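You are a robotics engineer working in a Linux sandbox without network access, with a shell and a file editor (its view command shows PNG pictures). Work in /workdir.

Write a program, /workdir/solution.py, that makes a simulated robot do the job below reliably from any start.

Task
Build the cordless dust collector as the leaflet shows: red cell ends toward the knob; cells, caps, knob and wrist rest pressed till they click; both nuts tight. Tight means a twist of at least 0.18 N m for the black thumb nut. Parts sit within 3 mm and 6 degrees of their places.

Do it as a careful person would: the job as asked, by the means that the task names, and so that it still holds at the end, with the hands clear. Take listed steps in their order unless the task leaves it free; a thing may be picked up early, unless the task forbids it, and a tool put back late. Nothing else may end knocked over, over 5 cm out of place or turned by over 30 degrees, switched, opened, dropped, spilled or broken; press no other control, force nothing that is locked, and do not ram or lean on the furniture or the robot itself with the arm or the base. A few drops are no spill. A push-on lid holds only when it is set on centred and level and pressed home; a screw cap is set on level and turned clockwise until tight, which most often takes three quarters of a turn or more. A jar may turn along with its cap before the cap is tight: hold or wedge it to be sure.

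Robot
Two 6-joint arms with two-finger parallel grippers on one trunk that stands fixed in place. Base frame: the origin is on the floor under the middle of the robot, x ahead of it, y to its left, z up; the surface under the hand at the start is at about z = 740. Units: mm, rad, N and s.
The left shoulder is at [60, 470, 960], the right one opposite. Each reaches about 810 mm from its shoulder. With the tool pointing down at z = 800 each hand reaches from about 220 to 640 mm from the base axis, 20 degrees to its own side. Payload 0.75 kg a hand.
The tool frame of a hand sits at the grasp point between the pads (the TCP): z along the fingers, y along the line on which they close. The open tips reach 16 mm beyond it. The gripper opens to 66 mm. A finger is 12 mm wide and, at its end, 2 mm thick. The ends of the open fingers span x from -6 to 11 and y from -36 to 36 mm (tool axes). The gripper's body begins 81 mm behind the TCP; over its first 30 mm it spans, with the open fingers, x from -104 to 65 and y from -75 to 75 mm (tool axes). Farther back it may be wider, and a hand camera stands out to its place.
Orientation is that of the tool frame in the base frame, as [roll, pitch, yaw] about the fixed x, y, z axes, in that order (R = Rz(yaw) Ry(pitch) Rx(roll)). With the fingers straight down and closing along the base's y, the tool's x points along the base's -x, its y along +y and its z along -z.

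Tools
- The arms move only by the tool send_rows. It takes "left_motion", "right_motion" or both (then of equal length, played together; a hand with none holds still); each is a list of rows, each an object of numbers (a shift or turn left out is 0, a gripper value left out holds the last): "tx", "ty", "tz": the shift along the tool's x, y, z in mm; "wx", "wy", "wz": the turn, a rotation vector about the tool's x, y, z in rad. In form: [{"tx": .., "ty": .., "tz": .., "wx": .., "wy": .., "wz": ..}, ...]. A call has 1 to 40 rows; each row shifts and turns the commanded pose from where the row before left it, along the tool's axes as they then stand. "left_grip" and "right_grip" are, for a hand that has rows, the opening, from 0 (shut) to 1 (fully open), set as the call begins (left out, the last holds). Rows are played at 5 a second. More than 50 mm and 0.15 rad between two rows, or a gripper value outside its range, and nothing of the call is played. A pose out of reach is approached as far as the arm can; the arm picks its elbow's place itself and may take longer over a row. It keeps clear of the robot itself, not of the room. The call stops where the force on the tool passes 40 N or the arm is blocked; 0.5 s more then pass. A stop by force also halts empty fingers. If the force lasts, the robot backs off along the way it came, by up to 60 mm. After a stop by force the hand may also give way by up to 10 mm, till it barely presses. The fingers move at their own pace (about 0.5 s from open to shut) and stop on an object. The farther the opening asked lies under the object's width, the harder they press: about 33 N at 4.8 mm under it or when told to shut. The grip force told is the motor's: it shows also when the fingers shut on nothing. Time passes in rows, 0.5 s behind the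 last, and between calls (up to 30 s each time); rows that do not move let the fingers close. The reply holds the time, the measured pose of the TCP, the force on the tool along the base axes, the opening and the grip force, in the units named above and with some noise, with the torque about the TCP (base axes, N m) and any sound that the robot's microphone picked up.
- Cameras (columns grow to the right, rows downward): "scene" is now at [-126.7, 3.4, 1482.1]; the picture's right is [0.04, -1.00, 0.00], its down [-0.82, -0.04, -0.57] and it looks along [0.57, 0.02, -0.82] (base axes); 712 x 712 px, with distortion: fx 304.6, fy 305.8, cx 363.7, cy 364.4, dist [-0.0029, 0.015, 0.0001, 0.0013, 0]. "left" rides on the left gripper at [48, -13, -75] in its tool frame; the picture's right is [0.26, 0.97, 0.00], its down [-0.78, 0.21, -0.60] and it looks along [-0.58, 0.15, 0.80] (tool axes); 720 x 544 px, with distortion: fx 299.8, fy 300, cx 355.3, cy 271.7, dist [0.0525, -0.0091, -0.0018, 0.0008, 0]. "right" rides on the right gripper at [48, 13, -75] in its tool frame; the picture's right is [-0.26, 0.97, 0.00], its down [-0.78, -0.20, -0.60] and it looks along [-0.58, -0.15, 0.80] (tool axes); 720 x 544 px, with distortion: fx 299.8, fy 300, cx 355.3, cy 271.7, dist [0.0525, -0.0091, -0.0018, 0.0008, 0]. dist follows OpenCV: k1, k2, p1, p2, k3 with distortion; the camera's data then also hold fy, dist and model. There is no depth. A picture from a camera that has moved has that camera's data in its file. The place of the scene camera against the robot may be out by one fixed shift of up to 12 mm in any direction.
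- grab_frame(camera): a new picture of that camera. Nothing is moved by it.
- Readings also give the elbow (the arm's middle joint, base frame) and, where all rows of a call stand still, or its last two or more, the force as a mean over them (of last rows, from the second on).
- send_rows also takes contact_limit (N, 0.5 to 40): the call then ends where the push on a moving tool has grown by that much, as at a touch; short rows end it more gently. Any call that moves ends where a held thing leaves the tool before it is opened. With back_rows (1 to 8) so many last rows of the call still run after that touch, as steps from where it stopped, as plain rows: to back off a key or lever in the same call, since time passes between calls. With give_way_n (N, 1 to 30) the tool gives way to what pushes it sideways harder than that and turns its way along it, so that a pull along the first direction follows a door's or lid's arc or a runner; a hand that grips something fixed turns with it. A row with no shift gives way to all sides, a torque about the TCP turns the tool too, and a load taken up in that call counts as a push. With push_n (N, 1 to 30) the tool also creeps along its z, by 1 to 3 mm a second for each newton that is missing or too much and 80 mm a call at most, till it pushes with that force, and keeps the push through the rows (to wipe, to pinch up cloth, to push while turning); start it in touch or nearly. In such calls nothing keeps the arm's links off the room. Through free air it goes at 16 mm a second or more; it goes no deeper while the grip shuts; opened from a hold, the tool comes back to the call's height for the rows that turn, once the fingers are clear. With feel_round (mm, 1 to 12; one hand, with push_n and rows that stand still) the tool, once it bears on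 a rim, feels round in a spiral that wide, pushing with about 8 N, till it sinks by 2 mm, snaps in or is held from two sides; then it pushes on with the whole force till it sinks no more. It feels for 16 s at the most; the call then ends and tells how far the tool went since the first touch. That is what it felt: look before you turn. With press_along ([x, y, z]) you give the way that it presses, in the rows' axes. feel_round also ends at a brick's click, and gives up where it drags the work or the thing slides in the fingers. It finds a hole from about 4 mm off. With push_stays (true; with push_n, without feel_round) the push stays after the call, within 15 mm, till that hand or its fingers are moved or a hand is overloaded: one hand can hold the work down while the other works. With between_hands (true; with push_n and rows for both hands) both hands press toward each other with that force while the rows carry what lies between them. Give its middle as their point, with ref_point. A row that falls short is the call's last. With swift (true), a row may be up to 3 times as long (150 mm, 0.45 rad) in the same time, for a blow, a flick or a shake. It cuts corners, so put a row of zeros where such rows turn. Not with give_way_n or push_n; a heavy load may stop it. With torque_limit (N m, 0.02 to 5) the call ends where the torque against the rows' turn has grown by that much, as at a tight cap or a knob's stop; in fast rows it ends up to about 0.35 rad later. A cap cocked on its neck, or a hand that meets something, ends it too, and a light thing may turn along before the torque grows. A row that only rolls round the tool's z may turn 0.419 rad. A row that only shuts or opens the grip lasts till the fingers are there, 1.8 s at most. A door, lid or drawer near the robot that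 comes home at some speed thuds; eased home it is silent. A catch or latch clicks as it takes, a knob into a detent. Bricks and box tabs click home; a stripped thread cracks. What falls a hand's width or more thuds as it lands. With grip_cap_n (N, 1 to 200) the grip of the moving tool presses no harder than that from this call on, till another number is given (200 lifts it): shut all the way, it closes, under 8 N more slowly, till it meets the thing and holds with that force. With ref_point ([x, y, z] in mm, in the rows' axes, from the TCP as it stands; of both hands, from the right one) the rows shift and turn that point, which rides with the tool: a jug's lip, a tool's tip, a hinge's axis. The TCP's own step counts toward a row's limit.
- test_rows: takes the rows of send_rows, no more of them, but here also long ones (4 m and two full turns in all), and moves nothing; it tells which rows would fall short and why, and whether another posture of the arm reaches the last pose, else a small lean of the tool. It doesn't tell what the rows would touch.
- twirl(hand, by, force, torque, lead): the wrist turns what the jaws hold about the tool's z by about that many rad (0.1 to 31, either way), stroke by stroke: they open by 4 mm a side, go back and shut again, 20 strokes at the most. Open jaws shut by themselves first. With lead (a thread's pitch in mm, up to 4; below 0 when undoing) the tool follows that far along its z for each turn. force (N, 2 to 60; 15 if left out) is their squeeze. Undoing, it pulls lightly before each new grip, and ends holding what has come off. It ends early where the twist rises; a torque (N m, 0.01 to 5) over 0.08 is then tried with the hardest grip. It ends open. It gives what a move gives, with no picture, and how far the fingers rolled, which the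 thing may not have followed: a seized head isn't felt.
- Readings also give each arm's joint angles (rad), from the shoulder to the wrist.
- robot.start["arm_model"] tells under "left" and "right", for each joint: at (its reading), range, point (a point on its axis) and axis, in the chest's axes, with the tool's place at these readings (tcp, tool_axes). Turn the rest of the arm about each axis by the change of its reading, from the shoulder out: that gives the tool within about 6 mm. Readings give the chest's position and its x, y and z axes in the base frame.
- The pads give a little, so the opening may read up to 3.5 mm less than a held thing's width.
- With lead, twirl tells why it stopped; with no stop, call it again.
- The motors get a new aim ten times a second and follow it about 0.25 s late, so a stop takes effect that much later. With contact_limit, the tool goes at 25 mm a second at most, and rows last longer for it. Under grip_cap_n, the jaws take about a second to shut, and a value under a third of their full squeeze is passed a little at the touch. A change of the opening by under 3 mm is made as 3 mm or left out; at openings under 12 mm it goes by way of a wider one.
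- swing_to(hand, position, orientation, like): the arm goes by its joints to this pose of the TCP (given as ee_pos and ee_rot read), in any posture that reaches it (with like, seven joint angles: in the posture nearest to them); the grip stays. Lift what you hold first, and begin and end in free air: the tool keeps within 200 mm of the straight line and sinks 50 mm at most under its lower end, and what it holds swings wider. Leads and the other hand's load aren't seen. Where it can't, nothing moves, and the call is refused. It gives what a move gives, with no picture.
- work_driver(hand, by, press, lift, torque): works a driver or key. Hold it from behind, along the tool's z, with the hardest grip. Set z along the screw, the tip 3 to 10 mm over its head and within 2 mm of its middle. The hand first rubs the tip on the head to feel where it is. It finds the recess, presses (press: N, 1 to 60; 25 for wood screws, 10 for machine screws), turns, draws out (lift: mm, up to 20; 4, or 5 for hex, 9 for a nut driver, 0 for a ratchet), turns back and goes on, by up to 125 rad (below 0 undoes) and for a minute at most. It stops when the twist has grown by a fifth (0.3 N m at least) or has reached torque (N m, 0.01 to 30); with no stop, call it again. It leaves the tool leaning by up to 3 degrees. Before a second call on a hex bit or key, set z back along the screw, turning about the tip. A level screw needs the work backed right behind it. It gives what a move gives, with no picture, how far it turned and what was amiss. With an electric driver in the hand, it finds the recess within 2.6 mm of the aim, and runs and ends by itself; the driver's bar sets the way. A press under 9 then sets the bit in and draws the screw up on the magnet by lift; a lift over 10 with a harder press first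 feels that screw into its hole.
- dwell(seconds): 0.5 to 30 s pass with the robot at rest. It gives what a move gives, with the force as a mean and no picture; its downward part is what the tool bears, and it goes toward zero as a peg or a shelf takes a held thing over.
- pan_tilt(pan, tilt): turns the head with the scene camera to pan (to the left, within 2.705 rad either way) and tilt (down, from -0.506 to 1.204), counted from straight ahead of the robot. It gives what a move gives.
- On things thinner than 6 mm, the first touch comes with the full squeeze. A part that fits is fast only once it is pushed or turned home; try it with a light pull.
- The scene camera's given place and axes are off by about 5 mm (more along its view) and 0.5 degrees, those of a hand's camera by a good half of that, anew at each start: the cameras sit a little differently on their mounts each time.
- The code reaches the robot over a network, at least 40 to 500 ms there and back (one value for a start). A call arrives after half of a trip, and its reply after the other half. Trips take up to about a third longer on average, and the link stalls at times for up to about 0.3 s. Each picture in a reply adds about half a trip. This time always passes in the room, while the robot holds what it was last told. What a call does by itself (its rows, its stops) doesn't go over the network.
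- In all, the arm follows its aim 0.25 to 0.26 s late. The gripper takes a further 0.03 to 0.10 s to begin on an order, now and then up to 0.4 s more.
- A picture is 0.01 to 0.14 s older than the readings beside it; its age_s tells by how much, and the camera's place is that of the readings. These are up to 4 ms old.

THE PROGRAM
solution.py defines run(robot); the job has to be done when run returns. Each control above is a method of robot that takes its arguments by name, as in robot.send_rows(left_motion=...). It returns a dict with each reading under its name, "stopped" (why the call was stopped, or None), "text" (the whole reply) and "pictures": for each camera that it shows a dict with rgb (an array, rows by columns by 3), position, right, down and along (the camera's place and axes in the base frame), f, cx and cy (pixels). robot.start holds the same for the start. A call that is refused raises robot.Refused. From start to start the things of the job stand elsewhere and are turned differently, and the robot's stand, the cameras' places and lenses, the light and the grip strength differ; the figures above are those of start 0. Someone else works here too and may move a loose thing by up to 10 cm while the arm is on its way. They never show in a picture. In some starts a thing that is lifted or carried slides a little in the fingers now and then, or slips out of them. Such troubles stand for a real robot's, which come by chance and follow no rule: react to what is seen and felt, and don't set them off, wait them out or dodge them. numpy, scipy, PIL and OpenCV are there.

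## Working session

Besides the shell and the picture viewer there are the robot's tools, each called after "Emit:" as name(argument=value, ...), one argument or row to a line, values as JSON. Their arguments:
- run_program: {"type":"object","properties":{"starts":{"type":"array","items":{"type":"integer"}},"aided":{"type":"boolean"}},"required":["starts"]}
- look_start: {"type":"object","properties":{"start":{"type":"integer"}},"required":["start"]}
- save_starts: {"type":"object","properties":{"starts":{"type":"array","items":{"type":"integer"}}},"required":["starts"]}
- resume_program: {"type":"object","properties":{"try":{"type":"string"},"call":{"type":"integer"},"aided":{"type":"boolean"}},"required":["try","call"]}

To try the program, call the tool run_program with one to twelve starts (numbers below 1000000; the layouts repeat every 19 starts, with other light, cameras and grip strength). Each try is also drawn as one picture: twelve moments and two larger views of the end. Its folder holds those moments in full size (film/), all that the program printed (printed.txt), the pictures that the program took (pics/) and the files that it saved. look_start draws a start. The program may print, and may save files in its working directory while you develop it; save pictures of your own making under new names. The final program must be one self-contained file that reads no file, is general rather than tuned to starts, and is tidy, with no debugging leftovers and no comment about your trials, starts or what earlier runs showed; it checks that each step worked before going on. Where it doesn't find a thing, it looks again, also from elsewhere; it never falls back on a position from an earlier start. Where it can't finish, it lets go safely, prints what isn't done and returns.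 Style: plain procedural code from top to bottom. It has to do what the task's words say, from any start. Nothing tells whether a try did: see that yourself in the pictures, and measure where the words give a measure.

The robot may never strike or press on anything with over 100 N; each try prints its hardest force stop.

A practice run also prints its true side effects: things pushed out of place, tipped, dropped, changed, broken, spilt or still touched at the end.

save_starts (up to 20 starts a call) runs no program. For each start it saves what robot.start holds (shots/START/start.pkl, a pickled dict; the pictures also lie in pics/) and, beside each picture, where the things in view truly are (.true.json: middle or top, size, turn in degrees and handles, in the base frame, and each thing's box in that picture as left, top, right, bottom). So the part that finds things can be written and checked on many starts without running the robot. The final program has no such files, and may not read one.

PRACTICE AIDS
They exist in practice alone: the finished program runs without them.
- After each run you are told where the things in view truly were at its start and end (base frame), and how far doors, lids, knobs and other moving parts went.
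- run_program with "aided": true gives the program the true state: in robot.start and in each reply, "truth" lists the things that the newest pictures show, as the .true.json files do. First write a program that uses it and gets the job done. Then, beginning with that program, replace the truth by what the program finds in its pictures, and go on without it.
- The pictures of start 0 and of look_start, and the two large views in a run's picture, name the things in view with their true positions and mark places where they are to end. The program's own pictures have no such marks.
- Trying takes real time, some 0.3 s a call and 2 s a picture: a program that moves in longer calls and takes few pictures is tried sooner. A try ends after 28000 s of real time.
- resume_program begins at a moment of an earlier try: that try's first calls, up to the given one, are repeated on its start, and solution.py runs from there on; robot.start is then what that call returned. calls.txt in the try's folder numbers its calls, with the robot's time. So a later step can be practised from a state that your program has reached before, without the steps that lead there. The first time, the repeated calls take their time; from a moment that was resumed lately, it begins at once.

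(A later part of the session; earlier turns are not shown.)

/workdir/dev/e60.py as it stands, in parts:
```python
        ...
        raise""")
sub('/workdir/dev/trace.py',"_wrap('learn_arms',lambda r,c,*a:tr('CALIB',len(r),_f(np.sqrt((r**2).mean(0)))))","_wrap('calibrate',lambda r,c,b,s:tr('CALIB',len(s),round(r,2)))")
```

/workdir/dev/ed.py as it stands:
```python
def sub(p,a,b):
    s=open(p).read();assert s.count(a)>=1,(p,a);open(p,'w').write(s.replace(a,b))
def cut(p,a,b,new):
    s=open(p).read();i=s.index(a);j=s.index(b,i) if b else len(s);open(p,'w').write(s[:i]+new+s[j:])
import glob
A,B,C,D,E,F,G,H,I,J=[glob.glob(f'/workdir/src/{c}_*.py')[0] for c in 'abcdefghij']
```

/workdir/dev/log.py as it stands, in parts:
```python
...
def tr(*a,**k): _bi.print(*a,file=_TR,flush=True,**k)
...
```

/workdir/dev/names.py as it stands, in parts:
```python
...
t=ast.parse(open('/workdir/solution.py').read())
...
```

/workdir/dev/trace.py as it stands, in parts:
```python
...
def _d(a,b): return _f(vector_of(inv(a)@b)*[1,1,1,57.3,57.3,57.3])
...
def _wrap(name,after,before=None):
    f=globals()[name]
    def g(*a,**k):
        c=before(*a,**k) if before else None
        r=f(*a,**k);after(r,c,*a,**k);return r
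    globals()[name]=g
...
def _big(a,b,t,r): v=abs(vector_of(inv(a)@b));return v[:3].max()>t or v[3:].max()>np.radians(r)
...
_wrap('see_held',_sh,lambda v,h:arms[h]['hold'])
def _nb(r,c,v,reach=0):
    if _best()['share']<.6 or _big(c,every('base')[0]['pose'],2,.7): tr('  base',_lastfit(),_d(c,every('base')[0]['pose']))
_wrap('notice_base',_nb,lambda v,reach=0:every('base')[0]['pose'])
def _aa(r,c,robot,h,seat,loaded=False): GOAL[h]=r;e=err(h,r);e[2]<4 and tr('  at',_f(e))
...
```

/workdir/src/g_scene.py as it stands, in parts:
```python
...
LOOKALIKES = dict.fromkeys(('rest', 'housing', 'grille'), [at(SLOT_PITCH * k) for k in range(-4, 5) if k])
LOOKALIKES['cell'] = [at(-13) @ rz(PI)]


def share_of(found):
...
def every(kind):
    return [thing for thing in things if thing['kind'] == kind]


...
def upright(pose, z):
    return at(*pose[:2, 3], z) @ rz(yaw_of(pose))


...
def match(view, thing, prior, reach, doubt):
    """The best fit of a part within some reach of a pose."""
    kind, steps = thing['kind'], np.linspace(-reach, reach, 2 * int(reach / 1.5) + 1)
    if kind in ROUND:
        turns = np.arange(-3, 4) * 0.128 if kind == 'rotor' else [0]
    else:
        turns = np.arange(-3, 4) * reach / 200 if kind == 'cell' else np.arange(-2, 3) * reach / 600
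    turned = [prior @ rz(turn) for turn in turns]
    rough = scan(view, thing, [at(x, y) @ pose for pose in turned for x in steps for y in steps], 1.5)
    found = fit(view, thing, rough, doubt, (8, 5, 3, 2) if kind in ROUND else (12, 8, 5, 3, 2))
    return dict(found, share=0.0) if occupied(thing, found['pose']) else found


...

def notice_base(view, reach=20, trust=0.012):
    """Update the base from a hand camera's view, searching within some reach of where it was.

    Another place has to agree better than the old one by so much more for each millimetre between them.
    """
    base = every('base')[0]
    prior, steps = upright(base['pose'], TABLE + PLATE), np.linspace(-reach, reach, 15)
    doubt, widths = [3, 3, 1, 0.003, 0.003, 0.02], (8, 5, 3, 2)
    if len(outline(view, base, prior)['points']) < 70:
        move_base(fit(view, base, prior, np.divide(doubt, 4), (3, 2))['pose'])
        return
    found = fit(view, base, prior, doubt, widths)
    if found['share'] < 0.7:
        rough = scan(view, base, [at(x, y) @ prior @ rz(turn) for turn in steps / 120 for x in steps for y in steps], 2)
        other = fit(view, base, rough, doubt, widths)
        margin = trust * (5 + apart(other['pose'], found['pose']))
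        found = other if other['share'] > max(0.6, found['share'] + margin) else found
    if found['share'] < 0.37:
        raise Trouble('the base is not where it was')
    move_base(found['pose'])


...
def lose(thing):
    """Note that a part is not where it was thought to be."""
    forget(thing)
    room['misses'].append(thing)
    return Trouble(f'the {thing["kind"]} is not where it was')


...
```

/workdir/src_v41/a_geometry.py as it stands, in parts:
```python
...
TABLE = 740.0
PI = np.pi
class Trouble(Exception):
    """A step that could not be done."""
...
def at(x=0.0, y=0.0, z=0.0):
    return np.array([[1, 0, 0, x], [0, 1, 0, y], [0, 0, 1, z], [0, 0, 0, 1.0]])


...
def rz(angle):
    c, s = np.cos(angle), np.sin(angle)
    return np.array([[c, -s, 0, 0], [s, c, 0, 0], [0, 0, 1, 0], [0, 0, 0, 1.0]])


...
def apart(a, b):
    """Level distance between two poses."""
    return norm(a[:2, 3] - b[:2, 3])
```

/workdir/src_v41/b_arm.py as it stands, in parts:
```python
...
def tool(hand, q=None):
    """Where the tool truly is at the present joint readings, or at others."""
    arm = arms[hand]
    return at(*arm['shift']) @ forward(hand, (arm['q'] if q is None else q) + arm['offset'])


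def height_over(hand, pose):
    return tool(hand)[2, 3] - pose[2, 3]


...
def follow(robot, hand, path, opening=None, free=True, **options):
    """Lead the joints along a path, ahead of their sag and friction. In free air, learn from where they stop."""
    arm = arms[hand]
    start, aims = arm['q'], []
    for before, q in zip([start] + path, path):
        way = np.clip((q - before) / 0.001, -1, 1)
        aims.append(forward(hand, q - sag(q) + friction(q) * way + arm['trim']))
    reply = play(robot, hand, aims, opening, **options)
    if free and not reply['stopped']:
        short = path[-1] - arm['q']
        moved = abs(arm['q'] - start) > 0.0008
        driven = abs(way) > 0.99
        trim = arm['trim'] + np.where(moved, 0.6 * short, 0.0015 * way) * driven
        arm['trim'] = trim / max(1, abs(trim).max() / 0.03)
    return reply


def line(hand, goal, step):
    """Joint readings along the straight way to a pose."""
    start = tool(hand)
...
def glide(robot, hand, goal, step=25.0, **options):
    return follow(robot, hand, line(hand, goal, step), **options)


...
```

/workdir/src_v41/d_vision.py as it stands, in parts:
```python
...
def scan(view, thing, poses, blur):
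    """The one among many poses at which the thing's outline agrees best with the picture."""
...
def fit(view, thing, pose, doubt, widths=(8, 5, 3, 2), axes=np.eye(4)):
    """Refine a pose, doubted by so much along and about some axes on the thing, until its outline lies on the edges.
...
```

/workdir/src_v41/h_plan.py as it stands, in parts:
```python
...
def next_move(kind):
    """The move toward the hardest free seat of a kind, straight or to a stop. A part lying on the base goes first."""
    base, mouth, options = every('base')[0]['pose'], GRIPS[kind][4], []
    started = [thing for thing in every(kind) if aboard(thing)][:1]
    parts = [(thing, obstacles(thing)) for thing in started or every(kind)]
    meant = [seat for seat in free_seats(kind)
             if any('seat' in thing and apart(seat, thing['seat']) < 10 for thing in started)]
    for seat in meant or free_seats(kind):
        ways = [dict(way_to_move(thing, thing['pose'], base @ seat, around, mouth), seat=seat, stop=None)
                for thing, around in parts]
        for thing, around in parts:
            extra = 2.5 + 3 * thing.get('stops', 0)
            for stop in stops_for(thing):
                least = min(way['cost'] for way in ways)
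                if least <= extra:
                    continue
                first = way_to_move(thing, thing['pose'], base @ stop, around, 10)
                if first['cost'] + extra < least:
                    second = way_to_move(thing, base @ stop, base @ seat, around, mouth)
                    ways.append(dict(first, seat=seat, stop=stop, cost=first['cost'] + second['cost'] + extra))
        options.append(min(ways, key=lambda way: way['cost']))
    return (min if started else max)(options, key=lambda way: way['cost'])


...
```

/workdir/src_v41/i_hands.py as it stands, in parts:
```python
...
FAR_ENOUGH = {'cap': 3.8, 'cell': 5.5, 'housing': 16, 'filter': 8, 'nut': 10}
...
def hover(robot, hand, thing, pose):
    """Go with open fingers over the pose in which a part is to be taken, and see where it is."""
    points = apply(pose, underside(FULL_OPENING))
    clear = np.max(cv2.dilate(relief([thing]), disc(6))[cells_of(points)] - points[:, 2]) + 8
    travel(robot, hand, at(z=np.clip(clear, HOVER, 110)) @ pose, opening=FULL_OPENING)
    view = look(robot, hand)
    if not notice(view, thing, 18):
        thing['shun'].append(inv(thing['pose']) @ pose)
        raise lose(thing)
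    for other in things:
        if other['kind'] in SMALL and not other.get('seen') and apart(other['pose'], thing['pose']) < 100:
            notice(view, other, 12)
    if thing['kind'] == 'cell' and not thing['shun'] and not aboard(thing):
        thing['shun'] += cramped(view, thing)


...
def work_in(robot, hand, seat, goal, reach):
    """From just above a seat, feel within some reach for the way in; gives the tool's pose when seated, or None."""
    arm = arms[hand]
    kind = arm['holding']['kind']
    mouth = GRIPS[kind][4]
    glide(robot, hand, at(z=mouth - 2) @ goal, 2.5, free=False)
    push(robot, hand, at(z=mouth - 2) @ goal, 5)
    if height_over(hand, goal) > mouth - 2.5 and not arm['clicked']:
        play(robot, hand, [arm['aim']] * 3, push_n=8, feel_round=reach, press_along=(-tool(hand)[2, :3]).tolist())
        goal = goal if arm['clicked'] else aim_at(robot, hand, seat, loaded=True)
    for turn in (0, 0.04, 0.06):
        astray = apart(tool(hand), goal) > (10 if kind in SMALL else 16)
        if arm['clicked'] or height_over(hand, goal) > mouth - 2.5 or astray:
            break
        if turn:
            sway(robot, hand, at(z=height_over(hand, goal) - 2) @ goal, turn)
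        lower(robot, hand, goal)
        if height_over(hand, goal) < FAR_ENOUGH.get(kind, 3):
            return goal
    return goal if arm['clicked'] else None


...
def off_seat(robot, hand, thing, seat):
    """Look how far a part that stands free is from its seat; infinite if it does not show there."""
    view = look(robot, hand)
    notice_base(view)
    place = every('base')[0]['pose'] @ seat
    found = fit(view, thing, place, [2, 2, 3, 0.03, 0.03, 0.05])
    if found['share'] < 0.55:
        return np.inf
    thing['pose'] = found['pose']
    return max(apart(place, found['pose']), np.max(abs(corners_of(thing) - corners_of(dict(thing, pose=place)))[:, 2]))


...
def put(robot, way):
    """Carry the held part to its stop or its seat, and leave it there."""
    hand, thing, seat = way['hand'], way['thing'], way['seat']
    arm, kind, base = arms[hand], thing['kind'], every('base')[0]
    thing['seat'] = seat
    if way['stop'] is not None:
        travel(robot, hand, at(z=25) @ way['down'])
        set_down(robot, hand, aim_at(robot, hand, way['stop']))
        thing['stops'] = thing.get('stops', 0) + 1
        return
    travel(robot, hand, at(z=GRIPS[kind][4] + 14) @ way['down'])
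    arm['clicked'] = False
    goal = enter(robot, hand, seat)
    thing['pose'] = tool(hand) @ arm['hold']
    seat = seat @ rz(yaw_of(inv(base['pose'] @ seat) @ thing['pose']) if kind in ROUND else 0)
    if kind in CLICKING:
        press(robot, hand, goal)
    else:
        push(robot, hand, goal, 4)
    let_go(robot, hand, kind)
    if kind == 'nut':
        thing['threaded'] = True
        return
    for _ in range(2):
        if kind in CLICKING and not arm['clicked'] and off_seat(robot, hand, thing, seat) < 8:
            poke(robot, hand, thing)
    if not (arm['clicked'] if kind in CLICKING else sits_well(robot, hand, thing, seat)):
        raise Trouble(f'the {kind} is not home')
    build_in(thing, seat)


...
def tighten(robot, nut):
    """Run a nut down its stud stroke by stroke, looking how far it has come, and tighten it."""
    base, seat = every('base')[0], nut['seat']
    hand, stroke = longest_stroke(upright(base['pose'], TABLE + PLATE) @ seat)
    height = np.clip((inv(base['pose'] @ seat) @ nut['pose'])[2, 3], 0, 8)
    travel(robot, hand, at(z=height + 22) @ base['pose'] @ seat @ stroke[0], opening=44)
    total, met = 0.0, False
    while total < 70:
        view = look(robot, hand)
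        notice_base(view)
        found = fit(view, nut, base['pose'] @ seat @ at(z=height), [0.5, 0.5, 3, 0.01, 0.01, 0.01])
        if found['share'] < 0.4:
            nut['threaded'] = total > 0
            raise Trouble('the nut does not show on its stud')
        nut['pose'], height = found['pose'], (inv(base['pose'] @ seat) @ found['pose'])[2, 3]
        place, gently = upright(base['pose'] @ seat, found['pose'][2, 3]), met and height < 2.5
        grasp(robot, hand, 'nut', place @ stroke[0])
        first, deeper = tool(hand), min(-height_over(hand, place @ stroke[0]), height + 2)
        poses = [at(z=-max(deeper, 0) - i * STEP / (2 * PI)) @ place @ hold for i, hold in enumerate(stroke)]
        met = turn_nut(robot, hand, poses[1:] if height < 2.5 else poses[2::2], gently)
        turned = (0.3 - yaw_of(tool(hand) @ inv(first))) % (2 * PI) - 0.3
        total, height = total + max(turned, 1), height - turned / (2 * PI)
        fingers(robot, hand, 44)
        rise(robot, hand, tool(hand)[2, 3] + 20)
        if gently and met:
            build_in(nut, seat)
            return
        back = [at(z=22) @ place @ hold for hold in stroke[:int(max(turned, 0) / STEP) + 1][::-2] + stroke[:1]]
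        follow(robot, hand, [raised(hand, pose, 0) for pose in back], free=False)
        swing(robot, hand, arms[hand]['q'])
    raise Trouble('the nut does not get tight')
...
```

```bash
cd /workdir; cat src/c_shapes.py src/d_vision.py src/e_find.py
```

```text
# ---------------------------------------------------------------- shapes, as sets of convex solids

def solid(points, colour, traced=True):
    """A convex solid; its outline is looked for in pictures if it is traced."""
    points = np.array(points, float)
    hull = ConvexHull(points)
    planes = hull.equations
    face, corner = np.nonzero(hull.neighbors > np.arange(len(planes))[:, None])
    sides = np.stack([planes[face], planes[hull.neighbors[face, corner]]], 1)
    ends = points[np.c_[hull.simplices[face, (corner + 1) % 3], hull.simplices[face, (corner + 2) % 3]]]
    bent = (sides[:, 0, :3] * sides[:, 1, :3]).sum(1) < 0.9999
    centre = (points.min(0) + points.max(0)) / 2
    return dict(planes=np.unique(planes.round(5), axis=0), ends=ends[bent], sides=sides[bent], colour=colour,
                traced=traced, points=points[hull.vertices], centre=centre, radius=norm(points - centre).max())


def block(x, y, levels, colour, traced=True):
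    """A solid round (x, y) with rectangular sections, given as (half length, half width, height)."""
    return solid([(x + a * i, y + b * j, z) for a, b, z in levels for i in (-1, 1) for j in (-1, 1)], colour, traced)


def box(x, y, half_x, half_y, low, high, colour, traced=True):
    return block(x, y, [(half_x, half_y, low), (half_x, half_y, high)], colour, traced)


def rings(x, y, levels, count=32):
    return [(x + r * np.cos(a), y + r * np.sin(a), z) for r, z in levels for a in np.arange(count) * 2 * PI / count]


def drum(x, y, radius, low, high, colour, traced=True):
    return solid(rings(x, y, [(radius, low), (radius, high)], 48 if radius > 20 else 32), colour, traced)


MOTOR_ROW, CELL_ROW, MIDDLE = 40.0, -54.0, -18.0
SHAFTS = [(MIDDLE + 68 * k, MOTOR_ROW) for k in (-1, 0, 1)]
STUDS = [(MIDDLE + 112.5 * k, MOTOR_ROW) for k in (-1, 1)]
BAYS = [(MIDDLE + 74 * k, CELL_ROW) for k in (-1, 0, 1)]
SPINDLE = (126.0, CELL_ROW)
PLATE = 20.0
SLOT_PITCH = 6.98


def base_shape():
    """The origin is the middle of the plate's top, x points to the knob and y to the motors."""
    shape = [block(0, 0, [(145, 90, -3.4), (144, 89, -1), (141.6, 86.6, 0)], 'white'),
             box(0, 0, 145, 90, -PLATE, -3.4, 'white', False), drum(*SPINDLE, 3, 0, 10, 'steel', False)]
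    for x, y in SHAFTS:
        shape += [drum(x, y, 30.7, 0, 0.2, 'dark'), drum(x, y, 15.1, 0, 0.9, 'steel'),
                  drum(x, y, 13, 0, 11.5, 'grey', False), drum(x, y, 3, 0, 36, 'grey', False)]
    for x, y in BAYS:
        shape += [box(x + 12, -73, 3.85, 1.05, 0, 0.1, 'red'), box(x + 12, -73, 1.05, 3.85, 0, 0.1, 'red')]
        for clip in (x - 24, x + 24):
            shape += [box(clip, y, 2.85, 12.23, 0, 3.5, 'dark')]
            shape += [box(clip, y + side, 2.85, 1.31, 0, 12.85, 'dark') for side in (-10.92, 10.92)]
    for k in (-1, 1):
        shape += [box(MIDDLE + 37 * k, CELL_ROW, 2.25, 7.65, 0, 17.6, 'dark'),
                  box(MIDDLE + 114.4 * k, CELL_ROW, 3.9, 24.13, 0, 15.8, 'dark')]
    return shape + [drum(x, y, 2.9, 0, 86.5, 'steel') for x, y in STUDS]


def dome(radius, height, across, up, colour):
    levels = [(radius - across * (1 - np.cos(t)), height - up * (1 - np.sin(t))) for t in np.linspace(0, PI / 2, 6)]
    return [solid(rings(0, 0, [(radius, 0)] + levels, 24), colour)]


def frame(outer_x, outer_y, inner_x, inner_y, low, high, colour):
    return [piece for k in (-0.5, 0.5) for piece in
            (box(0, k * (outer_y + inner_y), outer_x, (outer_y - inner_y) / 2, low, high, colour),
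             box(k * (outer_x + inner_x), 0, (outer_x - inner_x) / 2, outer_y, low, high, colour))]


BLADE = [(x, y, z - depth) for depth in (0, 1)
         for x, y, z in ((12, 3.76, 8.16), (12, -3.05, -0.6), (29.2, 9.79, 5.66), (29.5, -9.79, 2.74))]
CUSHION = [(120 - 6.8 * (1 - np.cos(t)), 27 - 6.8 * (1 - np.cos(t)), 46 - 7.8 * (1 - np.sin(t)))
           for t in np.linspace(0, PI / 2, 4)]

# A part's origin is the middle of its foot; that of a cell lies on its axis, with x toward the red end.
SHAPES = {
    'base': base_shape(),
    'tray': frame(166.8, 134, 162.8, 130, 0, 12.3, 'face') + [box(0, 0, 165, 132, 0, 4, 'face', False)],
    'rotor': [drum(0, 0, 12.98, 0, 17.9, 'dark'), drum(0, 0, 13, 17.9, 18, 'face'), drum(0, 0, 3.27, 18, 18.05, 'hole')]
             + [solid(apply(rz(k * 2 * PI / 7), BLADE), 'dark') for k in range(7)],
    'cap': dome(8.8, 14, 5.1, 5.05, 'orange'),
    'cell': [solid(apply(ry(PI / 2), rings(0, 0, [(8.2, -32.5), (8.83, -31.8), (8.83, 19.6)])), 'green'),
             solid(apply(ry(PI / 2), rings(0, 0, [(8.83, 19.6), (8.83, 30.1), (8.2, 30.8)])), 'red')],
    'knob': dome(11.9, 19.7, 6.4, 7.0, 'mint'),
    'rest': [box(0, 0, 121.5, 28, 0.5, 34.9, 'grey'), block(0, 0, [(120, 27, 34.9)] + CUSHION, 'pink')],
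    'housing': frame(122, 42.3, 103, 38.5, 0.5, 71.9, 'mint') + frame(122, 42.3, 103, 38.5, 71.9, 72, 'face')
               + [piece for k in (-1, 1) for piece in (drum(112.5 * k, 0, 3.65, 72, 72.05, 'hole'),
                                                       box(0, 36.4 * k, 103, 2.5, 42, 45.5, 'mint'))],
    'filter': frame(101.2, 37, 96.8, 33.7, 0.8, 11.1, 'blue')
              + [box(0, 0, 21.6, 2.85, 9, 24, 'blue'), box(0, 0, 100, 35, 1, 8, 'grey', False)],
    'grille': [box(0, 0, 122.3, 42.4, 0, 2.3, 'steel'), box(0, 0, 100, 4.7, 0, 2.5, 'steel'),
               box(0, 0, 19.3, 2.8, 2.3, 17.3, 'grey')]
              + [box(SLOT_PITCH * k, 0, 1.45, 35.3, 2.3, 2.35, 'dark', k % 4 == 2) for k in range(-14, 15)]
              + [drum(112.5 * k, 0, 3.65, 2.3, 2.35, 'face') for k in (-1, 1)],
    'nut': [drum(0, 0, 12.9, 1.9, 14, 'dark'), drum(0, 0, 3.25, 14, 14.05, 'hole')]}

# A finger in the tool's axes, y counted from its pad.
FINGER_TIP = [(-1.94, 0, 17.29), (7.76, 0, 17.29), (7.76, 2.48, 17.29), (-1.94, 2.48, 17.29)]
FINGER = FINGER_TIP + [(-26.14, 6.67, -50), (17.94, 23.03, -32), (17, 5, -32), (-18, 23, -32)]
FINGER_ROOT = [(x, y, z) for x, z in ((-27, -50), (21, -32), (31, -50), (24, -68), (-27, -68)) for y in (8, 25)]


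def finger_points(points, opening, side):
    return (np.array(points, float) + [0, opening / 2, 0]) * [1, side, 1]


# ---------------------------------------------------------------- pictures

# The hand cameras in the tool's axes as drawn; the fingertips in their pictures tell where they truly sit.
MOUNT = {'left': pose_of([48.1, -12.74, -74.6, -0.5434, -0.4187, 1.2638]),
         'right': pose_of([48.47, 12.92, -74.94, -0.4481, -0.5827, 1.7585])}

# Weights of red, green and blue that come out higher on a colour than around it, and the least sum that counts.
TINT = {'dark': (-0.33, -0.34, -0.33, -255), 'hole': (-0.33, -0.34, -0.33, -255), 'white': (-1, 0, 1, -255),
        'red': (0.8, -0.8, 0, 0), 'orange': (0.8, 0, -0.8, 0), 'green': (-0.9, 1.5, -0.6, 0),
        'mint': (-1.3, 2.3, -1, 0), 'pink': (1.6, -2.4, 0.8, 0), 'blue': (-1, 0, 1, 0),
        'face': (0, 0, 0, 0), 'steel': (0, 0, 0, 0), 'grey': (0, 0, 0, 0)}

things = []


def project(view, points):
    """Pixels of points given in the camera's axes."""
    depth = np.maximum(points[..., 2], 1e-3)
    x, y = points[..., 0] / depth, points[..., 1] / depth
    k1, k2, p1, p2, k3 = view['dist']
    r2 = np.minimum(x * x + y * y, 3.0)
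    bulge = 1 + r2 * (k1 + r2 * (k2 + r2 * k3))
    return np.stack([view['f'] * (x * bulge + 2 * p1 * x * y + p2 * (r2 + 2 * x * x)) + view['cx'],
                     view['fy'] * (y * bulge + p1 * (r2 + 2 * y * y) + 2 * p2 * x * y) + view['cy']], -1)


def pixels(view, points):
    return project(view, apply(inv(view['camera']), points))


def sample(image, spots, outside=None):
    border = dict(borderMode=cv2.BORDER_REPLICATE) if outside is None else dict(borderValue=outside)
    return cv2.remap(image, spots.astype(np.float32), None, cv2.INTER_LINEAR, **border)


def finger_mask(view, mount, opening):
    mask = np.zeros(view['rgb'].shape[:2], np.uint8)
    for side in (-1, 1):
        for piece in (FINGER, FINGER_ROOT):
            points = apply(inv(mount), finger_points(piece, opening, side))
            points = np.vstack([points + (other - points) * t for other in points for t in (0, 0.25, 0.5)])
            spots = project(view, points[points[:, 2] > 3]).clip(-3000, 3000)
            cv2.fillConvexPoly(mask, cv2.convexHull(spots.astype(np.int32)), 1)
    return cv2.dilate(mask, np.ones((9, 9)))


def view_of(picture, hand=None):
    """A picture with its camera's true pose and a mask over the fingers."""
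    view = dict(picture, hand=hand, camera=at(*picture['position']))
    u, _, vt = np.linalg.svd(np.array([picture['right'], picture['down'], picture['along']]).T)
    view['camera'][:3, :3] = u @ vt
    view['smooth'] = cv2.GaussianBlur(picture['rgb'].astype(np.float32), (0, 0), 0.6)
    view['mask'] = np.zeros(picture['rgb'].shape[:2], np.uint8)
    if hand:
        arm = arms[hand]
        read = forward(hand, arm['q'])
        crept = joints_for(hand, at(*(picture['position'] - (read @ MOUNT[hand])[:3, 3])) @ read)
        arm['q'] = arm['q'] if crept is None else crept
        view.update(q=arm['q'], camera=tool(hand) @ arm['mount'], mask=finger_mask(view, arm['mount'], arm['opening']))
    return view


def look(robot, camera):
    return view_of(robot.grab_frame(camera=camera)['pictures'][camera], camera if camera in HANDS else None)


def finger_edges(view, mount):
    """Pixels along three sharp edges of each open finger, and the outward directions there."""
    points, along = [], []
    for side in (1, -1):
        corners = finger_points(FINGER, FULL_OPENING, side)
        for a, b, shares, sign in ((0, 4, np.linspace(0.03, 0.9, 14), -1), (0, 1, np.linspace(0.2, 0.8, 6), 1),
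                                   (2, 5, np.linspace(0.03, 0.6, 14), 1)):
            points += [corners[a] + (corners[b] - corners[a]) * t for t in shares]
            along += [(corners[b] - corners[a]) * 0.01 * sign * side] * len(shares)
    spots = project(view, apply(inv(mount), points))
    way = project(view, apply(inv(mount), np.add(points, along))) - spots
    return np.array(points), spots, np.c_[way[:, 1], -way[:, 0]] / norm(way)[:, None]


def find_mount(view, hand):
    """Where a hand's camera sits, from its picture of the open fingers; also the share of edges that agree."""
    light = view['rgb'].max(2).astype(np.float32)
    points, _, outward = finger_edges(view, MOUNT[hand])
    steps = np.arange(-9, 9.1, 0.75)
    shifts = np.array(np.meshgrid(steps, steps, steps)).reshape(3, -1).T
    spots = project(view, apply(inv(MOUNT[hand]), points - shifts[:, None]))
    soft = cv2.GaussianBlur(light, (0, 0), 1.5)
    jump = sample(soft, spots + 4 * outward) - sample(soft, spots - 4 * outward)
    found = np.r_[shifts[jump.clip(0, 60).mean(1).argmax()], 0, 0, 0]

    def mount(v):
        return at(*v[:3]) @ MOUNT[hand] @ pose_of(np.r_[0, 0, 0, v[3:]])

    for width in (10, 6, 4, 3, 2):
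        _, spots, outward = finger_edges(view, mount(found))
        steps = np.arange(-width - 1, width + 1.01, 0.25)
        profile = sample(cv2.GaussianBlur(light, (0, 0), 0.7), spots[:, None] + outward[:, None] * steps[:, None])
        jump = profile[:, 8:] - profile[:, :-8]
        edge, clear = spots + outward * steps[4:-4][jump.argmax(1), None], jump.max(1) > 30

        def errors(v):
            miss = ((finger_edges(view, mount(v))[1] - edge) * outward).sum(1) * clear
            return np.r_[miss, v[:3] / 12, v[3:] / 0.02]

        fitted = least_squares(errors, found, loss='cauchy', f_scale=width / 4, x_scale=[1, 1, 1, 0.01, 0.01, 0.01])
        found = fitted.x
    return mount(found), np.mean(clear & (abs(fitted.fun[:-6]) < 1))


def first_hit(shape, origin, rays):
    """Along each ray, the distance to the nearest solid (in ray lengths) and that solid's number."""
    nearest, which = np.full(len(rays), np.inf), np.full(len(rays), -1)
    units = rays / norm(rays)[:, None]
    for number, piece in enumerate(shape):
        to_centre = piece['centre'] - origin
        near = np.nonzero(to_centre @ to_centre - (units @ to_centre) ** 2 < piece['radius'] ** 2)[0]
        if len(near):
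            slope = rays[near] @ piece['planes'][:, :3].T + 1e-12
            cut = -(piece['planes'][:, :3] @ origin + piece['planes'][:, 3]) / slope
            entry, leave = np.where(slope < 0, cut, -np.inf).max(1), np.where(slope > 0, cut, np.inf).min(1)
            hit = (entry < leave) & (entry > 0) & (entry < nearest[near])
            nearest[near[hit]], which[near[hit]] = entry[hit], number
    return nearest, which


def colour_seen(thing, pose, origin, points):
    """The colour that the model of the scene shows toward each point, and whether it is the thing's own."""
    nearest, colour, own = np.full(len(points), np.inf), np.full(len(points), '', 'U8'), np.zeros(len(points), bool)
    for other, place in [(thing, pose)] + [(t, t['pose']) for t in things if t is not thing and t['pose'] is not None]:
        shape = SHAPES[other['kind']]
        eye = apply(inv(place), origin)
        distance, which = first_hit(shape, eye, apply(inv(place), points) - eye)
        closer = distance < nearest
        nearest[closer], own[closer] = distance[closer], other is thing
        colour[closer] = np.array([piece['colour'] for piece in shape])[which[closer]]
    return colour, own, nearest


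def outline(view, thing, pose, gap=5.0, masked=True):
    """Points on the visible outlines of a thing's colours, with their pixels and the outward directions there."""
    to_camera = inv(view['camera']) @ pose
    eye = inv(to_camera)[:3, 3]
    ends, bulge, colour = [], [], []
    for piece in SHAPES[thing['kind']]:
        if piece['traced']:
            facing = piece['sides'][..., :3] @ eye + piece['sides'][..., 3] > 0
            rim = facing[:, 0] != facing[:, 1]
            ends.append(piece['ends'][rim])
            bulge.append(piece['sides'][rim, :, :3].sum(1))
            colour += [piece['colour']] * rim.sum()
    ends, bulge, colour = np.vstack(ends), np.vstack(bulge), np.array(colour)
    along = ends[:, 1] - ends[:, 0]
    middle = ends.mean(1) - eye
    length = np.minimum(norm(np.cross(along, middle)) / norm(middle) ** 2 * view['f'] / gap, 50)
    marks = np.arange(0.5, length.sum())
    edge = np.searchsorted(np.cumsum(length), marks)
    points = ends[edge, 1] - along[edge] * ((np.cumsum(length)[edge] - marks) / length[edge])[:, None]
    out = np.cross(points - eye, along[edge])
    out *= (np.sign((out * bulge[edge]).sum(1)) * norm(points - eye) / view['f'] / (norm(out) + 1e-9))[:, None]
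    local = apply(to_camera, points)
    spots = project(view, local)
    keep = (local[:, 2] > 20) & (norm(local[:, :2]) < 1.7 * local[:, 2])
    if masked and len(spots):
        keep &= sample(view['mask'], spots[None], outside=9)[0] == 0
    points, out, spots, colour, along = points[keep], out[keep], spots[keep], colour[edge][keep], along[edge][keep]
    probes = apply(pose, np.vstack([points - 0.1 * out, points - 1.3 * out, points + 1.3 * out]))
    seen, own, reach = [np.reshape(a, (3, -1)) for a in colour_seen(thing, pose, view['camera'][:3, 3], probes)]
    keep = own[0] & (reach[0] > 0.93) & (seen[0] == colour) & (seen[1] == colour) & (seen[2] != colour)
    way = project(view, apply(to_camera, points + 0.1 * along / norm(along)[:, None])) - spots
    normal = np.c_[-way[:, 1], way[:, 0]] / (norm(way)[:, None] + 1e-12)
    normal *= np.sign((normal * (project(view, apply(to_camera, points + out)) - spots)).sum(1))[:, None]
    tint = np.array([TINT[c] for c in colour[keep]], np.float32).reshape(-1, 4)
    return dict(points=points[keep], spots=spots[keep], normal=normal[keep], tint=tint, colour=colour[keep])


def contrast(inside, outside, tint):
    """How much more the inside has of a tint than the outside; without a tint, how much they differ at all."""
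    inner, outer = [np.maximum((side * tint[..., :3]).sum(-1), tint[..., 3]) for side in (inside, outside)]
    tinted = np.where(tint.any(-1), inner - outer, norm(inside - outside) * 0.6)
    return tinted / (np.maximum(inside.mean(-1), outside.mean(-1)) + 30)


def scan(view, thing, poses, blur):
    """The one among many poses at which the thing's outline agrees best with the picture."""
    poses = np.array(poses)
    edges = outline(view, thing, poses[len(poses) // 2], gap=8, masked=False)
    if len(edges['points']) < 6:
        return poses[len(poses) // 2]
    pick = slice(None, None, len(edges['points']) // 300 + 1)
    to_camera = inv(view['camera']) @ poses
    spots = project(view, edges['points'][pick] @ to_camera[:, :3, :3].transpose(0, 2, 1) + to_camera[:, None, :3, 3])
    soft, reach = cv2.GaussianBlur(view['smooth'], (0, 0), blur), edges['normal'][pick] * (1 + blur)
    agree = contrast(sample(soft, spots - reach), sample(soft, spots + reach), edges['tint'][pick]).clip(0, 0.25)
    shown = sample(view['mask'], spots, outside=9) == 0
    return poses[((agree * shown).sum(1) / np.maximum(shown.sum(1), 0.7 * shown[len(poses) // 2].sum() + 1)).argmax()]


def find_edges(view, edges, width):
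    """How far out along its normal each outline point's edge lies in the picture, and whether there is one."""
    steps = np.arange(-width - 1.5, width + 1.51, 0.5)
    spots = edges['spots'][:, None] + edges['normal'][:, None] * steps[:, None]
    profile = cv2.remap(view['smooth'], spots.astype(np.float32), None, cv2.INTER_CUBIC,
                        borderMode=cv2.BORDER_REPLICATE)
    tint, steps = edges['tint'][:, None], steps[2:-2]
    change = profile[:, :-4] - profile[:, 4:]
    sharp = np.where(tint.any(-1), (change * tint[..., :3]).sum(-1), norm(change))
    strength = contrast(profile[:, :-4], profile[:, 4:], tint)
    peak = (sharp[:, 1:-1] >= sharp[:, :-2]) & (sharp[:, 1:-1] > sharp[:, 2:])
    peak &= sample(view['mask'], spots[:, 3:-3], outside=9) == 0
    worth = peak * strength[:, 1:-1].clip(0, 0.3) * np.exp(-0.5 * (steps[1:-1] / (1.2 * width)) ** 2)
    row, best = np.arange(len(worth)), worth.argmax(1) + 1
    before, top, after = sharp[row, best - 1], sharp[row, best], sharp[row, best + 1]
    offset = steps[best] + 0.25 * np.clip((before - after) / (before - 2 * top + after - 1e-9), -2, 2)
    return offset, worth.max(1) > 0.045


def fit(view, thing, pose, doubt, widths=(8, 5, 3, 2), axes=np.eye(4)):
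    """Refine a pose, doubted by so much along and about some axes on the thing, until its outline lies on the edges.

    Returns the pose with the share and the number of outline points that agree.
    """
    prior, doubt = pose, np.array(doubt, float)
    for width in widths:
        edges = outline(view, thing, pose)
        if len(edges['points']) < 8:
            return dict(pose=prior, share=0.0, count=0)
        offset, clear = find_edges(view, edges, width)
        points, normal = apply(inv(axes), edges['points']), edges['normal']
        target = edges['spots'] + normal * offset[:, None]
        for _ in range(4):
            to_camera = inv(view['camera']) @ pose @ axes
            nudged = [points, *(points + 0.01 * axis for axis in np.eye(3)),
                      *(points + 1e-4 * np.cross(axis, points) for axis in np.eye(3))]
            miss = ((project(view, apply(to_camera, nudged)) - target) * normal).sum(-1)
            slopes = (miss[1:] - miss[0]).T / np.repeat([0.01, 1e-4], 3)
            weight = clear / (1 + (miss[0] / (0.25 * width)) ** 2) / (0.4 * width) ** 2
            firmness = slopes.T @ (slopes * weight[:, None])
            pull = slopes.T @ (weight * miss[0]) + vector_of(inv(prior @ axes) @ pose @ axes) / doubt ** 2
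            pose = pose @ axes @ pose_of(-np.linalg.solve(firmness + np.diag(doubt ** -2), pull)) @ inv(axes)
        agree = clear & (abs(miss[0]) < 1.2)
    return dict(pose=pose_of(vector_of(pose)), share=agree.mean(), count=agree.sum())


# ---------------------------------------------------------------- finding things roughly, on a map of the table

CELL = 2.0
WOOD = np.array([214, 190, 150])
MAP_X, MAP_Y = np.meshgrid(np.arange(190, 840, CELL), np.arange(-640, 680, CELL), indexing='ij')

room = {}

# Red over green and green over blue, in percent of the brightness, and how widely these spread.
HUES = {'orange': (40, 32, 14), 'green': (-35, 26, 20), 'red': (62, -1, 26), 'mint': (-17, 6, 10), 'pink': (14, -1, 7),
        'blue': (-26, -28, 24), 'wood': (11, 19.5, 9), 'plain': (1, 2, 13)}

# Per kind: the height it is seen at, the turn after which it repeats (0: round), the least score, and its patches as
# (look, weight, x, y, half length, half width, breadth if only a rim).
PATTERNS = {
    'base': (20, 2 * PI, 0.1,
             [('white', 0.8, 0, -10, 138, 14, 0), ('white', 0.4, 0, 0, 142, 87, 8), ('white', -0.7, 0, 0, 165, 110, 10)]
             + [('white', -0.25, x, y, 22, 22, 8) for x, y in SHAFTS]
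             + [('white', -0.1, MIDDLE + k * 115.9, CELL_ROW, 5, 20, 0) for k in (-1, 1)]),
    'housing': (43, PI, 0.35, [('mint', 1, 0, 0, 124, 60, 0), ('mint', -0.7, 0, 0, 150, 92, 16)]),
    'rest': (44, PI, 0.3, [('pink', 1, 0, 0, 116, 24, 0), ('pink', -1, 0, 0, 140, 50, 14)]),
    'tray': (9, PI, 0.25, [('warm', -1, 0, 0, 166, 133, 8), ('warm', 1, 0, 0, 177, 144, 8)]),
    'filter': (22, PI, 0.12,
               [('blue', 1, 0, 0, 103, 39, 7), ('blue', 0.2, 0, 0, 20, 6, 0), ('blue', -0.7, 0, 0, 120, 56, 10),
                ('blue', -0.5, 0, 0, 88, 24, 8)]),
    'grille': (14, PI, 0.35,
               [(name, 0.25, 0, y, 100, 17, 0) for y in (-20, 20) for name in ('slots', 'dark')]
               + [('slots', -0.3, 0, 0, 124, 56, 16), ('dark', -0.3, 0, 0, 134, 54, 10)]),
    'rotor': (6, 0, 0.4,
              [('dark', 0.4, 0, 0, 14, 14, 0), ('dark', 0.6, 0, 0, 26, 26, 10), ('dark', -1, 0, 0, 46, 46, 8)]),
    'cell': (13, 2 * PI, 0.4,
             [('green', 1, -5, 0, 25, 6, 0), ('red', 0.6, 28, 0, 4, 6, 0), ('green', -1, 0, 0, 42, 22, 8)]),
    'cap': (11, 0, 0.25, [('orange', 1, 0, 0, 6, 6, 0), ('orange', -1, 0, 0, 20, 20, 6)]),
    'knob': (14, 0, 0.25, [('mint', 1, 0, 0, 8, 8, 0), ('mint', -1, 0, 0, 26, 26, 7)]),
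    'nut': (9, 0, 0.4, [('dark', 1, 0, 0, 11, 11, 0), ('dark', -1, 0, 0, 26, 26, 6)])}


def balanced(view):
    """A view with its colours evened out: the table looks the same in any light, and glaring white stays white."""
    spots = pixels(view, np.dstack([MAP_X, MAP_Y, 0 * MAP_X + TABLE]))[::6, ::6]
    colours = sample(view['smooth'], spots)[(sample(view['mask'], spots, outside=9) == 0) & room['bare'][::6, ::6]]
    colours = colours[colours.mean(1) > 100]
    if len(colours) < 30:
        return view
    order = np.argsort((colours[:, 0] - colours[:, 2]) / colours.mean(1))
    wood = np.median(colours[order[int(0.6 * len(order)):int(0.9 * len(order))]], 0)
    evened, clipped = view['smooth'] * (WOOD / wood).astype(np.float32), np.clip((view['smooth'] - 240) / 12, 0, 1)
    lifted = evened + clipped * (evened.max(2, keepdims=True) - evened)
    return dict(view, smooth=np.maximum(evened, lifted.min(2, keepdims=True)))


def looks_like(view, name):
    """How much each pixel has a certain look, from 0 to 1."""
    rgb = view['smooth']
    light = rgb.mean(2) / WOOD.mean()
    if name in HUES:
        u, v, spread = HUES[name]
        scale = 100 / (rgb.mean(2) + 10)
        miss = np.hypot(scale * (rgb[..., 0] - rgb[..., 1]) - u, scale * (rgb[..., 1] - rgb[..., 2]) - v)
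        return np.clip(1.6 - miss / spread, 0, 1) * np.clip((light - (0.72 if name == 'wood' else 0.3)) / 0.13, 0, 1)
    if name == 'warm':
        warmth = (rgb[..., 0] - rgb[..., 2]) / (rgb.mean(2) + 10)
        return np.clip(warmth / 0.1 - 1.8, 0, 1) + 0.5 * looks_like(view, 'mint')
    if name == 'white':
        return np.clip((rgb[..., 2] / WOOD.mean() - 0.8) / 0.2, 0, 1) * looks_like(view, 'plain')
    if name == 'dark':
        return np.clip((0.9 - light) / 0.25, 0, 1) * np.clip(2 - np.ptp(rgb, axis=2) / 28, 0, 1)
    raw = view['rgb'].mean(2)
    grain = cv2.blur(abs(raw - cv2.blur(raw, (3, 3))) / (raw + 20), (3, 3))
    dim = np.clip((1 - cv2.blur(light, (3, 3))) / 0.15, 0, 1)
    return np.clip(grain / 0.03 - 0.3, 0, 1) * dim * looks_like(view, 'plain')


def laid_flat(view, name, height):
    spots = pixels(view, np.dstack([MAP_X, MAP_Y, 0 * MAP_X + TABLE + height]))
    return sample((looks_like(view, name) * (view['mask'] == 0)).astype(np.float32), spots, outside=0)


def patch(x, y, half_x, half_y, rim, yaw, reach):
    """A patch of a pattern as a filter that averages over it; round where there is no yaw."""
    a, b = np.meshgrid(*[np.arange(-reach, reach + 1) * CELL] * 2, indexing='ij')
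    if yaw is None:
        depth = half_x - np.hypot(a, b)
    else:
        c, s = np.cos(yaw), np.sin(yaw)
        depth = np.minimum(half_x - abs(c * a + s * b - x), half_y - abs(c * b - s * a - y))
    cover = np.clip(depth / CELL + 0.5, 0, 1) * (np.clip((rim - depth) / CELL + 0.5, 0, 1) if rim else 1)
    return cover / cover.sum()


def cells_of(points):
    """Row and column in the map under each point."""
    spots = np.round((np.asarray(points)[..., :2] - [MAP_X[0, 0], MAP_Y[0, 0]]) / CELL).astype(np.int32)
    return spots[..., 0].clip(0, MAP_X.shape[0] - 1), spots[..., 1].clip(0, MAP_X.shape[1] - 1)


def paint(chart, points, value):
    return cv2.fillConvexPoly(chart, cv2.convexHull(np.stack(cells_of(points)[::-1], -1)), float(value))


def disc(radius):
    return cv2.getStructuringElement(cv2.MORPH_ELLIPSE, (2 * round(radius / CELL) + 1,) * 2)


def distance_from(area):
    return cv2.distanceTransform((~area).astype(np.uint8), cv2.DIST_L2, 5).clip(0, 1000) * CELL


def corners_of(thing):
    return apply(thing['pose'], np.vstack([piece['points'] for piece in SHAPES[thing['kind']]]))


def covered(solids, margin, eye=None):
    """The part of the map that some solids, given by their corners, stand on and hide from an eye."""
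    chart = np.zeros(MAP_X.shape, np.uint8)
    for corners in solids:
        if eye is not None:
            corners = np.vstack([corners, eye + (corners - eye) * (TABLE - eye[2]) / (corners[:, 2:] - eye[2])])
        paint(chart, corners, 1)
    return distance_from(chart > 0) <= margin


def spot(view, kind, taken, count):
    """The likeliest places (x, y, yaw) of a kind of thing that are not taken and were not tried in vain before."""
    height, period, least, patches = PATTERNS[kind]
    maps = {name: laid_flat(view, name, height) for name in {p[0] for p in patches}}
    reach = int(max(np.hypot(abs(p[2]) + p[4], abs(p[3]) + p[5]) for p in patches) / CELL) + 1
    best, best_yaw = np.full(MAP_X.shape, -9.0), np.zeros(MAP_X.shape)
    for yaw in np.arange(0, period, np.radians(4)) if period else [None]:
        score = sum(cv2.filter2D(flat, -1, sum(p[1] * patch(*p[2:], yaw, reach) for p in patches if p[0] == name),
                                 borderType=cv2.BORDER_CONSTANT) for name, flat in maps.items())
        for miss in room['misses']:
            alike = yaw is None or abs(wrap((yaw - yaw_of(miss['pose'])) * 2 * PI / period)) < 0.25
            if miss['kind'] == kind and alike:
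                score[np.hypot(MAP_X - miss['pose'][0, 3], MAP_Y - miss['pose'][1, 3]) < 12] = -9
        best_yaw[score > best] = yaw or 0
        best = np.maximum(best, score)
    best[taken] = -9
    found = []
    while len(found) < count and best.max() > least:
        i = np.unravel_index(best.argmax(), best.shape)
        found.append((MAP_X[i], MAP_Y[i], best_yaw[i]))
        best[covered([corners_of(dict(kind=kind, pose=at(MAP_X[i], MAP_Y[i]) @ rz(best_yaw[i])))], reach / 2)] = -9
    return found
```

```bash
cd /workdir; cat > dev/e66.py <<'EOF'
from ed import *
sub(I,"""    total, met = 0.0, False
    while total < 70:
""","""    start, met = nut['turned'], False
    while nut['turned'] < start + 70:
""")
sub(I,"""            nut['threaded'] = total > 0
""","""            nut.update(threaded=nut['turned'] > min(start, 9), stops=-2)
""")
sub(I,"""        total, height = total + max(turned, 1), height - turned / (2 * PI)
""","""        nut['turned'] += max(turned, 1)
        height -= turned / (2 * PI)
""")
sub(I,"""        thing['threaded'] = True
""","""        thing.update(threaded=True, turned=0.0)
""")
sub(I,"""        if height_over(hand, goal) < FAR_ENOUGH.get(kind, 3):
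            return goal
""","""        if height_over(hand, goal) < FAR_ENOUGH.get(kind, 3):
            return None if kind == 'nut' and apart(tool(hand), goal) > 3.2 else goal
""")
sub(I,"""        thing['stops'] = thing.get('stops', 0) + 1
""","""        thing['stops'] = max(thing.get('stops', 0), 0) + 1
""")
sub(I,"""        raise Trouble(f'the {kind} is not home')
""","""        thing['stops'] = -2
        raise Trouble(f'the {kind} is not home')
""")
sub(I,"""    trim = arm['trim']
    for _ in range(6):
        before = height_over(hand, pose)
        glide(robot, hand, at(z=0 if before < 13 else before - 10) @ pose, 6, free=before < 13)
        if not 1.8 < height_over(hand, pose) < max(5, before - 1.5):
            break
""","""    trim, stalled = arm['trim'], False
    for _ in range(7):
        before = height_over(hand, pose)
        glide(robot, hand, at(z=0 if before < 13 else before - 10) @ pose, 6, free=before < 13 or stalled)
        stalled = height_over(hand, pose) > max(5, before - 1.5)
        if height_over(hand, pose) < 1.8 or stalled and arm['force'][2] > 6:
            break
""")
sub(I,"""    found = fit(view, thing, place, [2, 2, 3, 0.03, 0.03, 0.05])
""","""    rough = scan(view, thing, [place @ rz(turn) for turn in BLADE_TURNS], 1.5) if thing['kind'] == 'rotor' else place
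    found = fit(view, thing, rough, [2, 2, 3, 0.03, 0.03, 0.05])
""")
sub(G,"""        turns = np.arange(-3, 4) * 0.128 if kind == 'rotor' else [0]
""","""        turns = BLADE_TURNS if kind == 'rotor' else [0]
""")
sub(G,"""LOOKALIKES['cell'] = [at(-13) @ rz(PI)]
""","""LOOKALIKES['cell'] = [at(-13) @ rz(PI)]
BLADE_TURNS = np.arange(-3, 4) * 2 * PI / 49
""")
sub(G,"""def notice_base(view,""","""def notice_trays(view):
    \"\"\"Update the trays whose rims show clearly in a hand camera's view.\"\"\"
    for tray in every('tray'):
        found = fit(view, tray, tray['pose'], [5, 5, 1, 0.003, 0.003, 0.02], (16, 10, 6, 4, 3, 2))
        if found['share'] > 0.85 and found['count'] > 30:
            tray['pose'] = upright(found['pose'], TABLE)


def notice_base(view,""")
sub(I,"""        raise lose(thing)
    for other in things:
""","""        raise lose(thing)
    notice_trays(view)
    for other in things:
""")
sub(H,'''    """The move toward the hardest free seat of a kind, straight or to a stop. A part lying on the base goes first."""
''','''    """The move toward the hardest free seat of a kind, straight or to a stop. A part lying on the base goes first.

    Each stop that a part has made counts against another; one that may lie aslant has a count below zero.
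    """
''')
T='/workdir/dev/trace.py'
sub(T,"def _nb(r,c,v,reach=0):","def _nb(r,c,v,reach=0,trust=0):")
sub(T,"lambda v,reach=0:every('base')","lambda v,reach=0,trust=0:every('base')")
open(T,'a').write("""_wrap('notice_trays',lambda r,c,v:[tr('  tray',_d(p,t['pose'])) for p,t in zip(c,every('tray')) if _big(p,t['pose'],2,.8)],lambda v:[t['pose'] for t in every('tray')])
""")
EOF
cd dev; python3 e66.py; cd ..; python3 dev/build.py; python3 dev/names.py; awk 'length>120' src/*.py; cat dev/mk.sh dev/main.py; cat dev/p26.sh; time bash dev/p26.sh 2>&1 | tail -30
```

```text
unused top ['run']
cd /workdir; python3 dev/build.py dev/log.py dev/state.py dev/trace.py "$@" dev/main.py; python3 -m py_compile solution.py && echo built
import traceback as _tb
_run,_persist,_get_ready,_arrange=run,persist,get_ready,arrange
def persist(robot,step,*a):
    r=_persist(robot,step,*a);checkpoint(robot,robot.n);tr('CP',robot.n,step.__name__,*a[:1]);return r
def get_ready(robot):
    if 'STATE' in globals(): resume(robot)
    else: _get_ready(robot)
def arrange(robot,kinds,later):
    if not EXTRA.get(kinds): _arrange(robot,kinds,later)
    EXTRA[kinds]=True
def run(robot):
    robot=Spy(robot);t0=_tm.process_time()
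    try: _run(robot)
    except Exception: print('CRASH',_tb.format_exc()[-900:])
    finally: dump();tr('cpu',_tm.process_time()-t0)
cd /workdir/dev; (python3 t26.py 0 1 2 3 4 5 6 7 8 9 > /tmp/a.txt 2>&1 &  python3 t26.py 10 11 12 13 14 15 16 17 18 > /tmp/b.txt 2>&1; wait); cat /tmp/a.txt /tmp/b.txt
0 yaw-88 [m1 -90,0 7d g14] rot r8> l0 r21 r8 cap r0> l8 r21 r8 cel r21 r8 r0 kno r0 res r8 hou l0 fil l0 gri l0 nut r8> l0<l0:5.7> r-8<r0:5.7> 3s
1 yaw-6 [m1 -40,-60 9d g12] rot r15 r8 r0 cap r15 r8 r0 cel r0 r0 r0 kno r-15(17) res r0 [m2 0,70 10d g2] hou l0 fil l0 gri l0 nut r8> l15<l15:2.2> r0<l0:5.7> 2s
2 yaw-174 [m2 -20,-70 6d g145] rot r21 r8 r0 cap r21 r8 r0 cel r8> l0 r-27 r8 kno r0 res r-21 [m1 10,60 7d g6] hou l0 fil l0 gri l0 nut r8> l15<l15:2.1> r0<l0:5.7> 2s
3 yaw5 [m2 -20,-90 -11d g14] rot r15 r8 r27 cap r15 r8 r0 cel r0 r0 r0 kno r8 res r0 hou l0 fil l0 gri l0 nut r21<l15:2.0> r0<l0:5.7> 2s
4 yaw-169 [m2 -10,-70 7d g13] rot r15 r15 r21 cap r15 r0 r0 cel r27 r8 r0 kno r0 res r8 [m2 -30,110 -19d g808] hou l-15 fil l-21 gri l-21 nut r27<r32:1.5> r0<l0:5.7> 1s
5 yaw7 [m2 -40,-90 -8d g79] rot r0> l8 r21 r32 cap r32 r21 r15 cel r-15 r0 r0 kno r-27(4) res r0 hou l0 fil l0 gri l0 nut r15> l15<l15:2.2> r8<l0:5.7> 3s
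6 yaw-86 [m2 -80,-10 -14d g49] [m0 -60,0 12d g11] rot r8> l0 r15> l0 r42(4) cap r8> l0 r8> l0 r27 cel l32 r-27 r8 kno r0 res r21 hou l0 fil l0 gri l0 nut r27(5)> l0<l0:5.7> r15<l0:5.7> 5s
7 yaw-89 [m1 -60,0 4d g6] rot r15 r0 r8 cap r15 r0 r0 cel r0 r0 r0 kno r0 res r0 hou l15 fil l-15 gri l-15 nut r27<l0:5.7> r0<r0:5.7> 1s
8 yaw-163 [m1 -40,-50 -10d g19] rot r27 r15 r27 cap l27 r15 r8 cel l-21 r8(5)> l8 r8(5)> l8 kno r-8> l0 res l21 hou l0 fil l0 gri l0 nut r8> l15<l15:2.2> r0<r0:5.7> 3s
9 yaw-175 [m2 -10,-50 5d g11] [m0 -10,-30 -7d g3] rot r8 r0 r21 cap r8 r0 r0 cel r-27 r15 r0 kno r0 res r15 [m2 0,120 -20d g233] hou l15 fil l15 gri l-15 nut r27<r32:1.7> r8<r0:5.7> 2s
10 yaw-1 [m1 -40,-90 12d g32] rot r21 r8 r32 cap r21 r8 r0 cel r8 r0 r0 kno r27 res r0 [m1 -10,100 -7d g149] hou l0 fil l8 gri l-8 nut r15(5)> l27<l27:1.3> r8<l0:5.7> 2s
11 yaw91 [m1 -50,0 -3d g54] rot r21 r15 r21 cap r21 r8 r8 cel r8(5)> l15 r-21 r8 kno r8(6)> l15 res r15 hou l0 fil l0 gri l0 nut r32<l0:5.7> r0<r0:5.7> 2s
12 yaw4 [m2 -10,-40 -5d g3] rot r15 r0 r21 cap r15 r0 r0 cel r0 r0 r0 kno r8 res r0 hou l8 fil l-15 gri l-15 nut r21<r21:1.5> r0<l0:5.7> 1s
13 yaw-90 [m1 -110,0 8d g21] rot r0> l0 r27 r15 cap r0> l0 r27 r15 cel r32 r15 r0 kno r0 res r15 hou l0 fil l0 gri l0 nut r15> l0<l0:5.7> r8<r0:5.7> 4s
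14 yaw-91 [m1 -80,0 5d g7] rot r27 r15 r0 cap r27 r15 r0 cel r15 r0 r0 kno r0 res r0 hou l0 fil l0 gri l0 nut r0> l8<l0:5.7> r0<r0:5.7> 2s
15 yaw-90 [m1 -90,10 8d g5] rot r8 r0 r0 cap r8 r0 r0 cel r0 r0 r0 kno r0 res r0 hou l8 fil l8 gri l8 nut r21<l0:5.7> r0<r0:5.7> 1s
16 yaw-93 [m1 -110,0 7d g10] rot r15 r0 r0 cap r15 r0 r0 cel r8 r0 r0 kno r0 res r0 hou l0 fil l0 gri l0 nut r27<l0:5.7> r0<r0:5.7> 2s
17 yaw-24 [m0 -90,-80 27d g121] rot r27 r15 r21 cap r27 r15 r8 cel r-8 r0 r0 kno r21 res r0 hou l0 fil l0 gri l0 nut r8> l0<l0:5.7> r8<l0:5.7> 2s
18 yaw90 [m1 -70,0 -4d g14] rot r8 r21 r27 cap r8 r0 r0 cel r-21 r0 r0 kno r8> l0 res r8 hou l0 fil l8 gri l8 nut r15<l0:5.7> r0<r0:5.7> 2s
real	0m25.802s
user	0m43.248s
sys	0m0.623s
```

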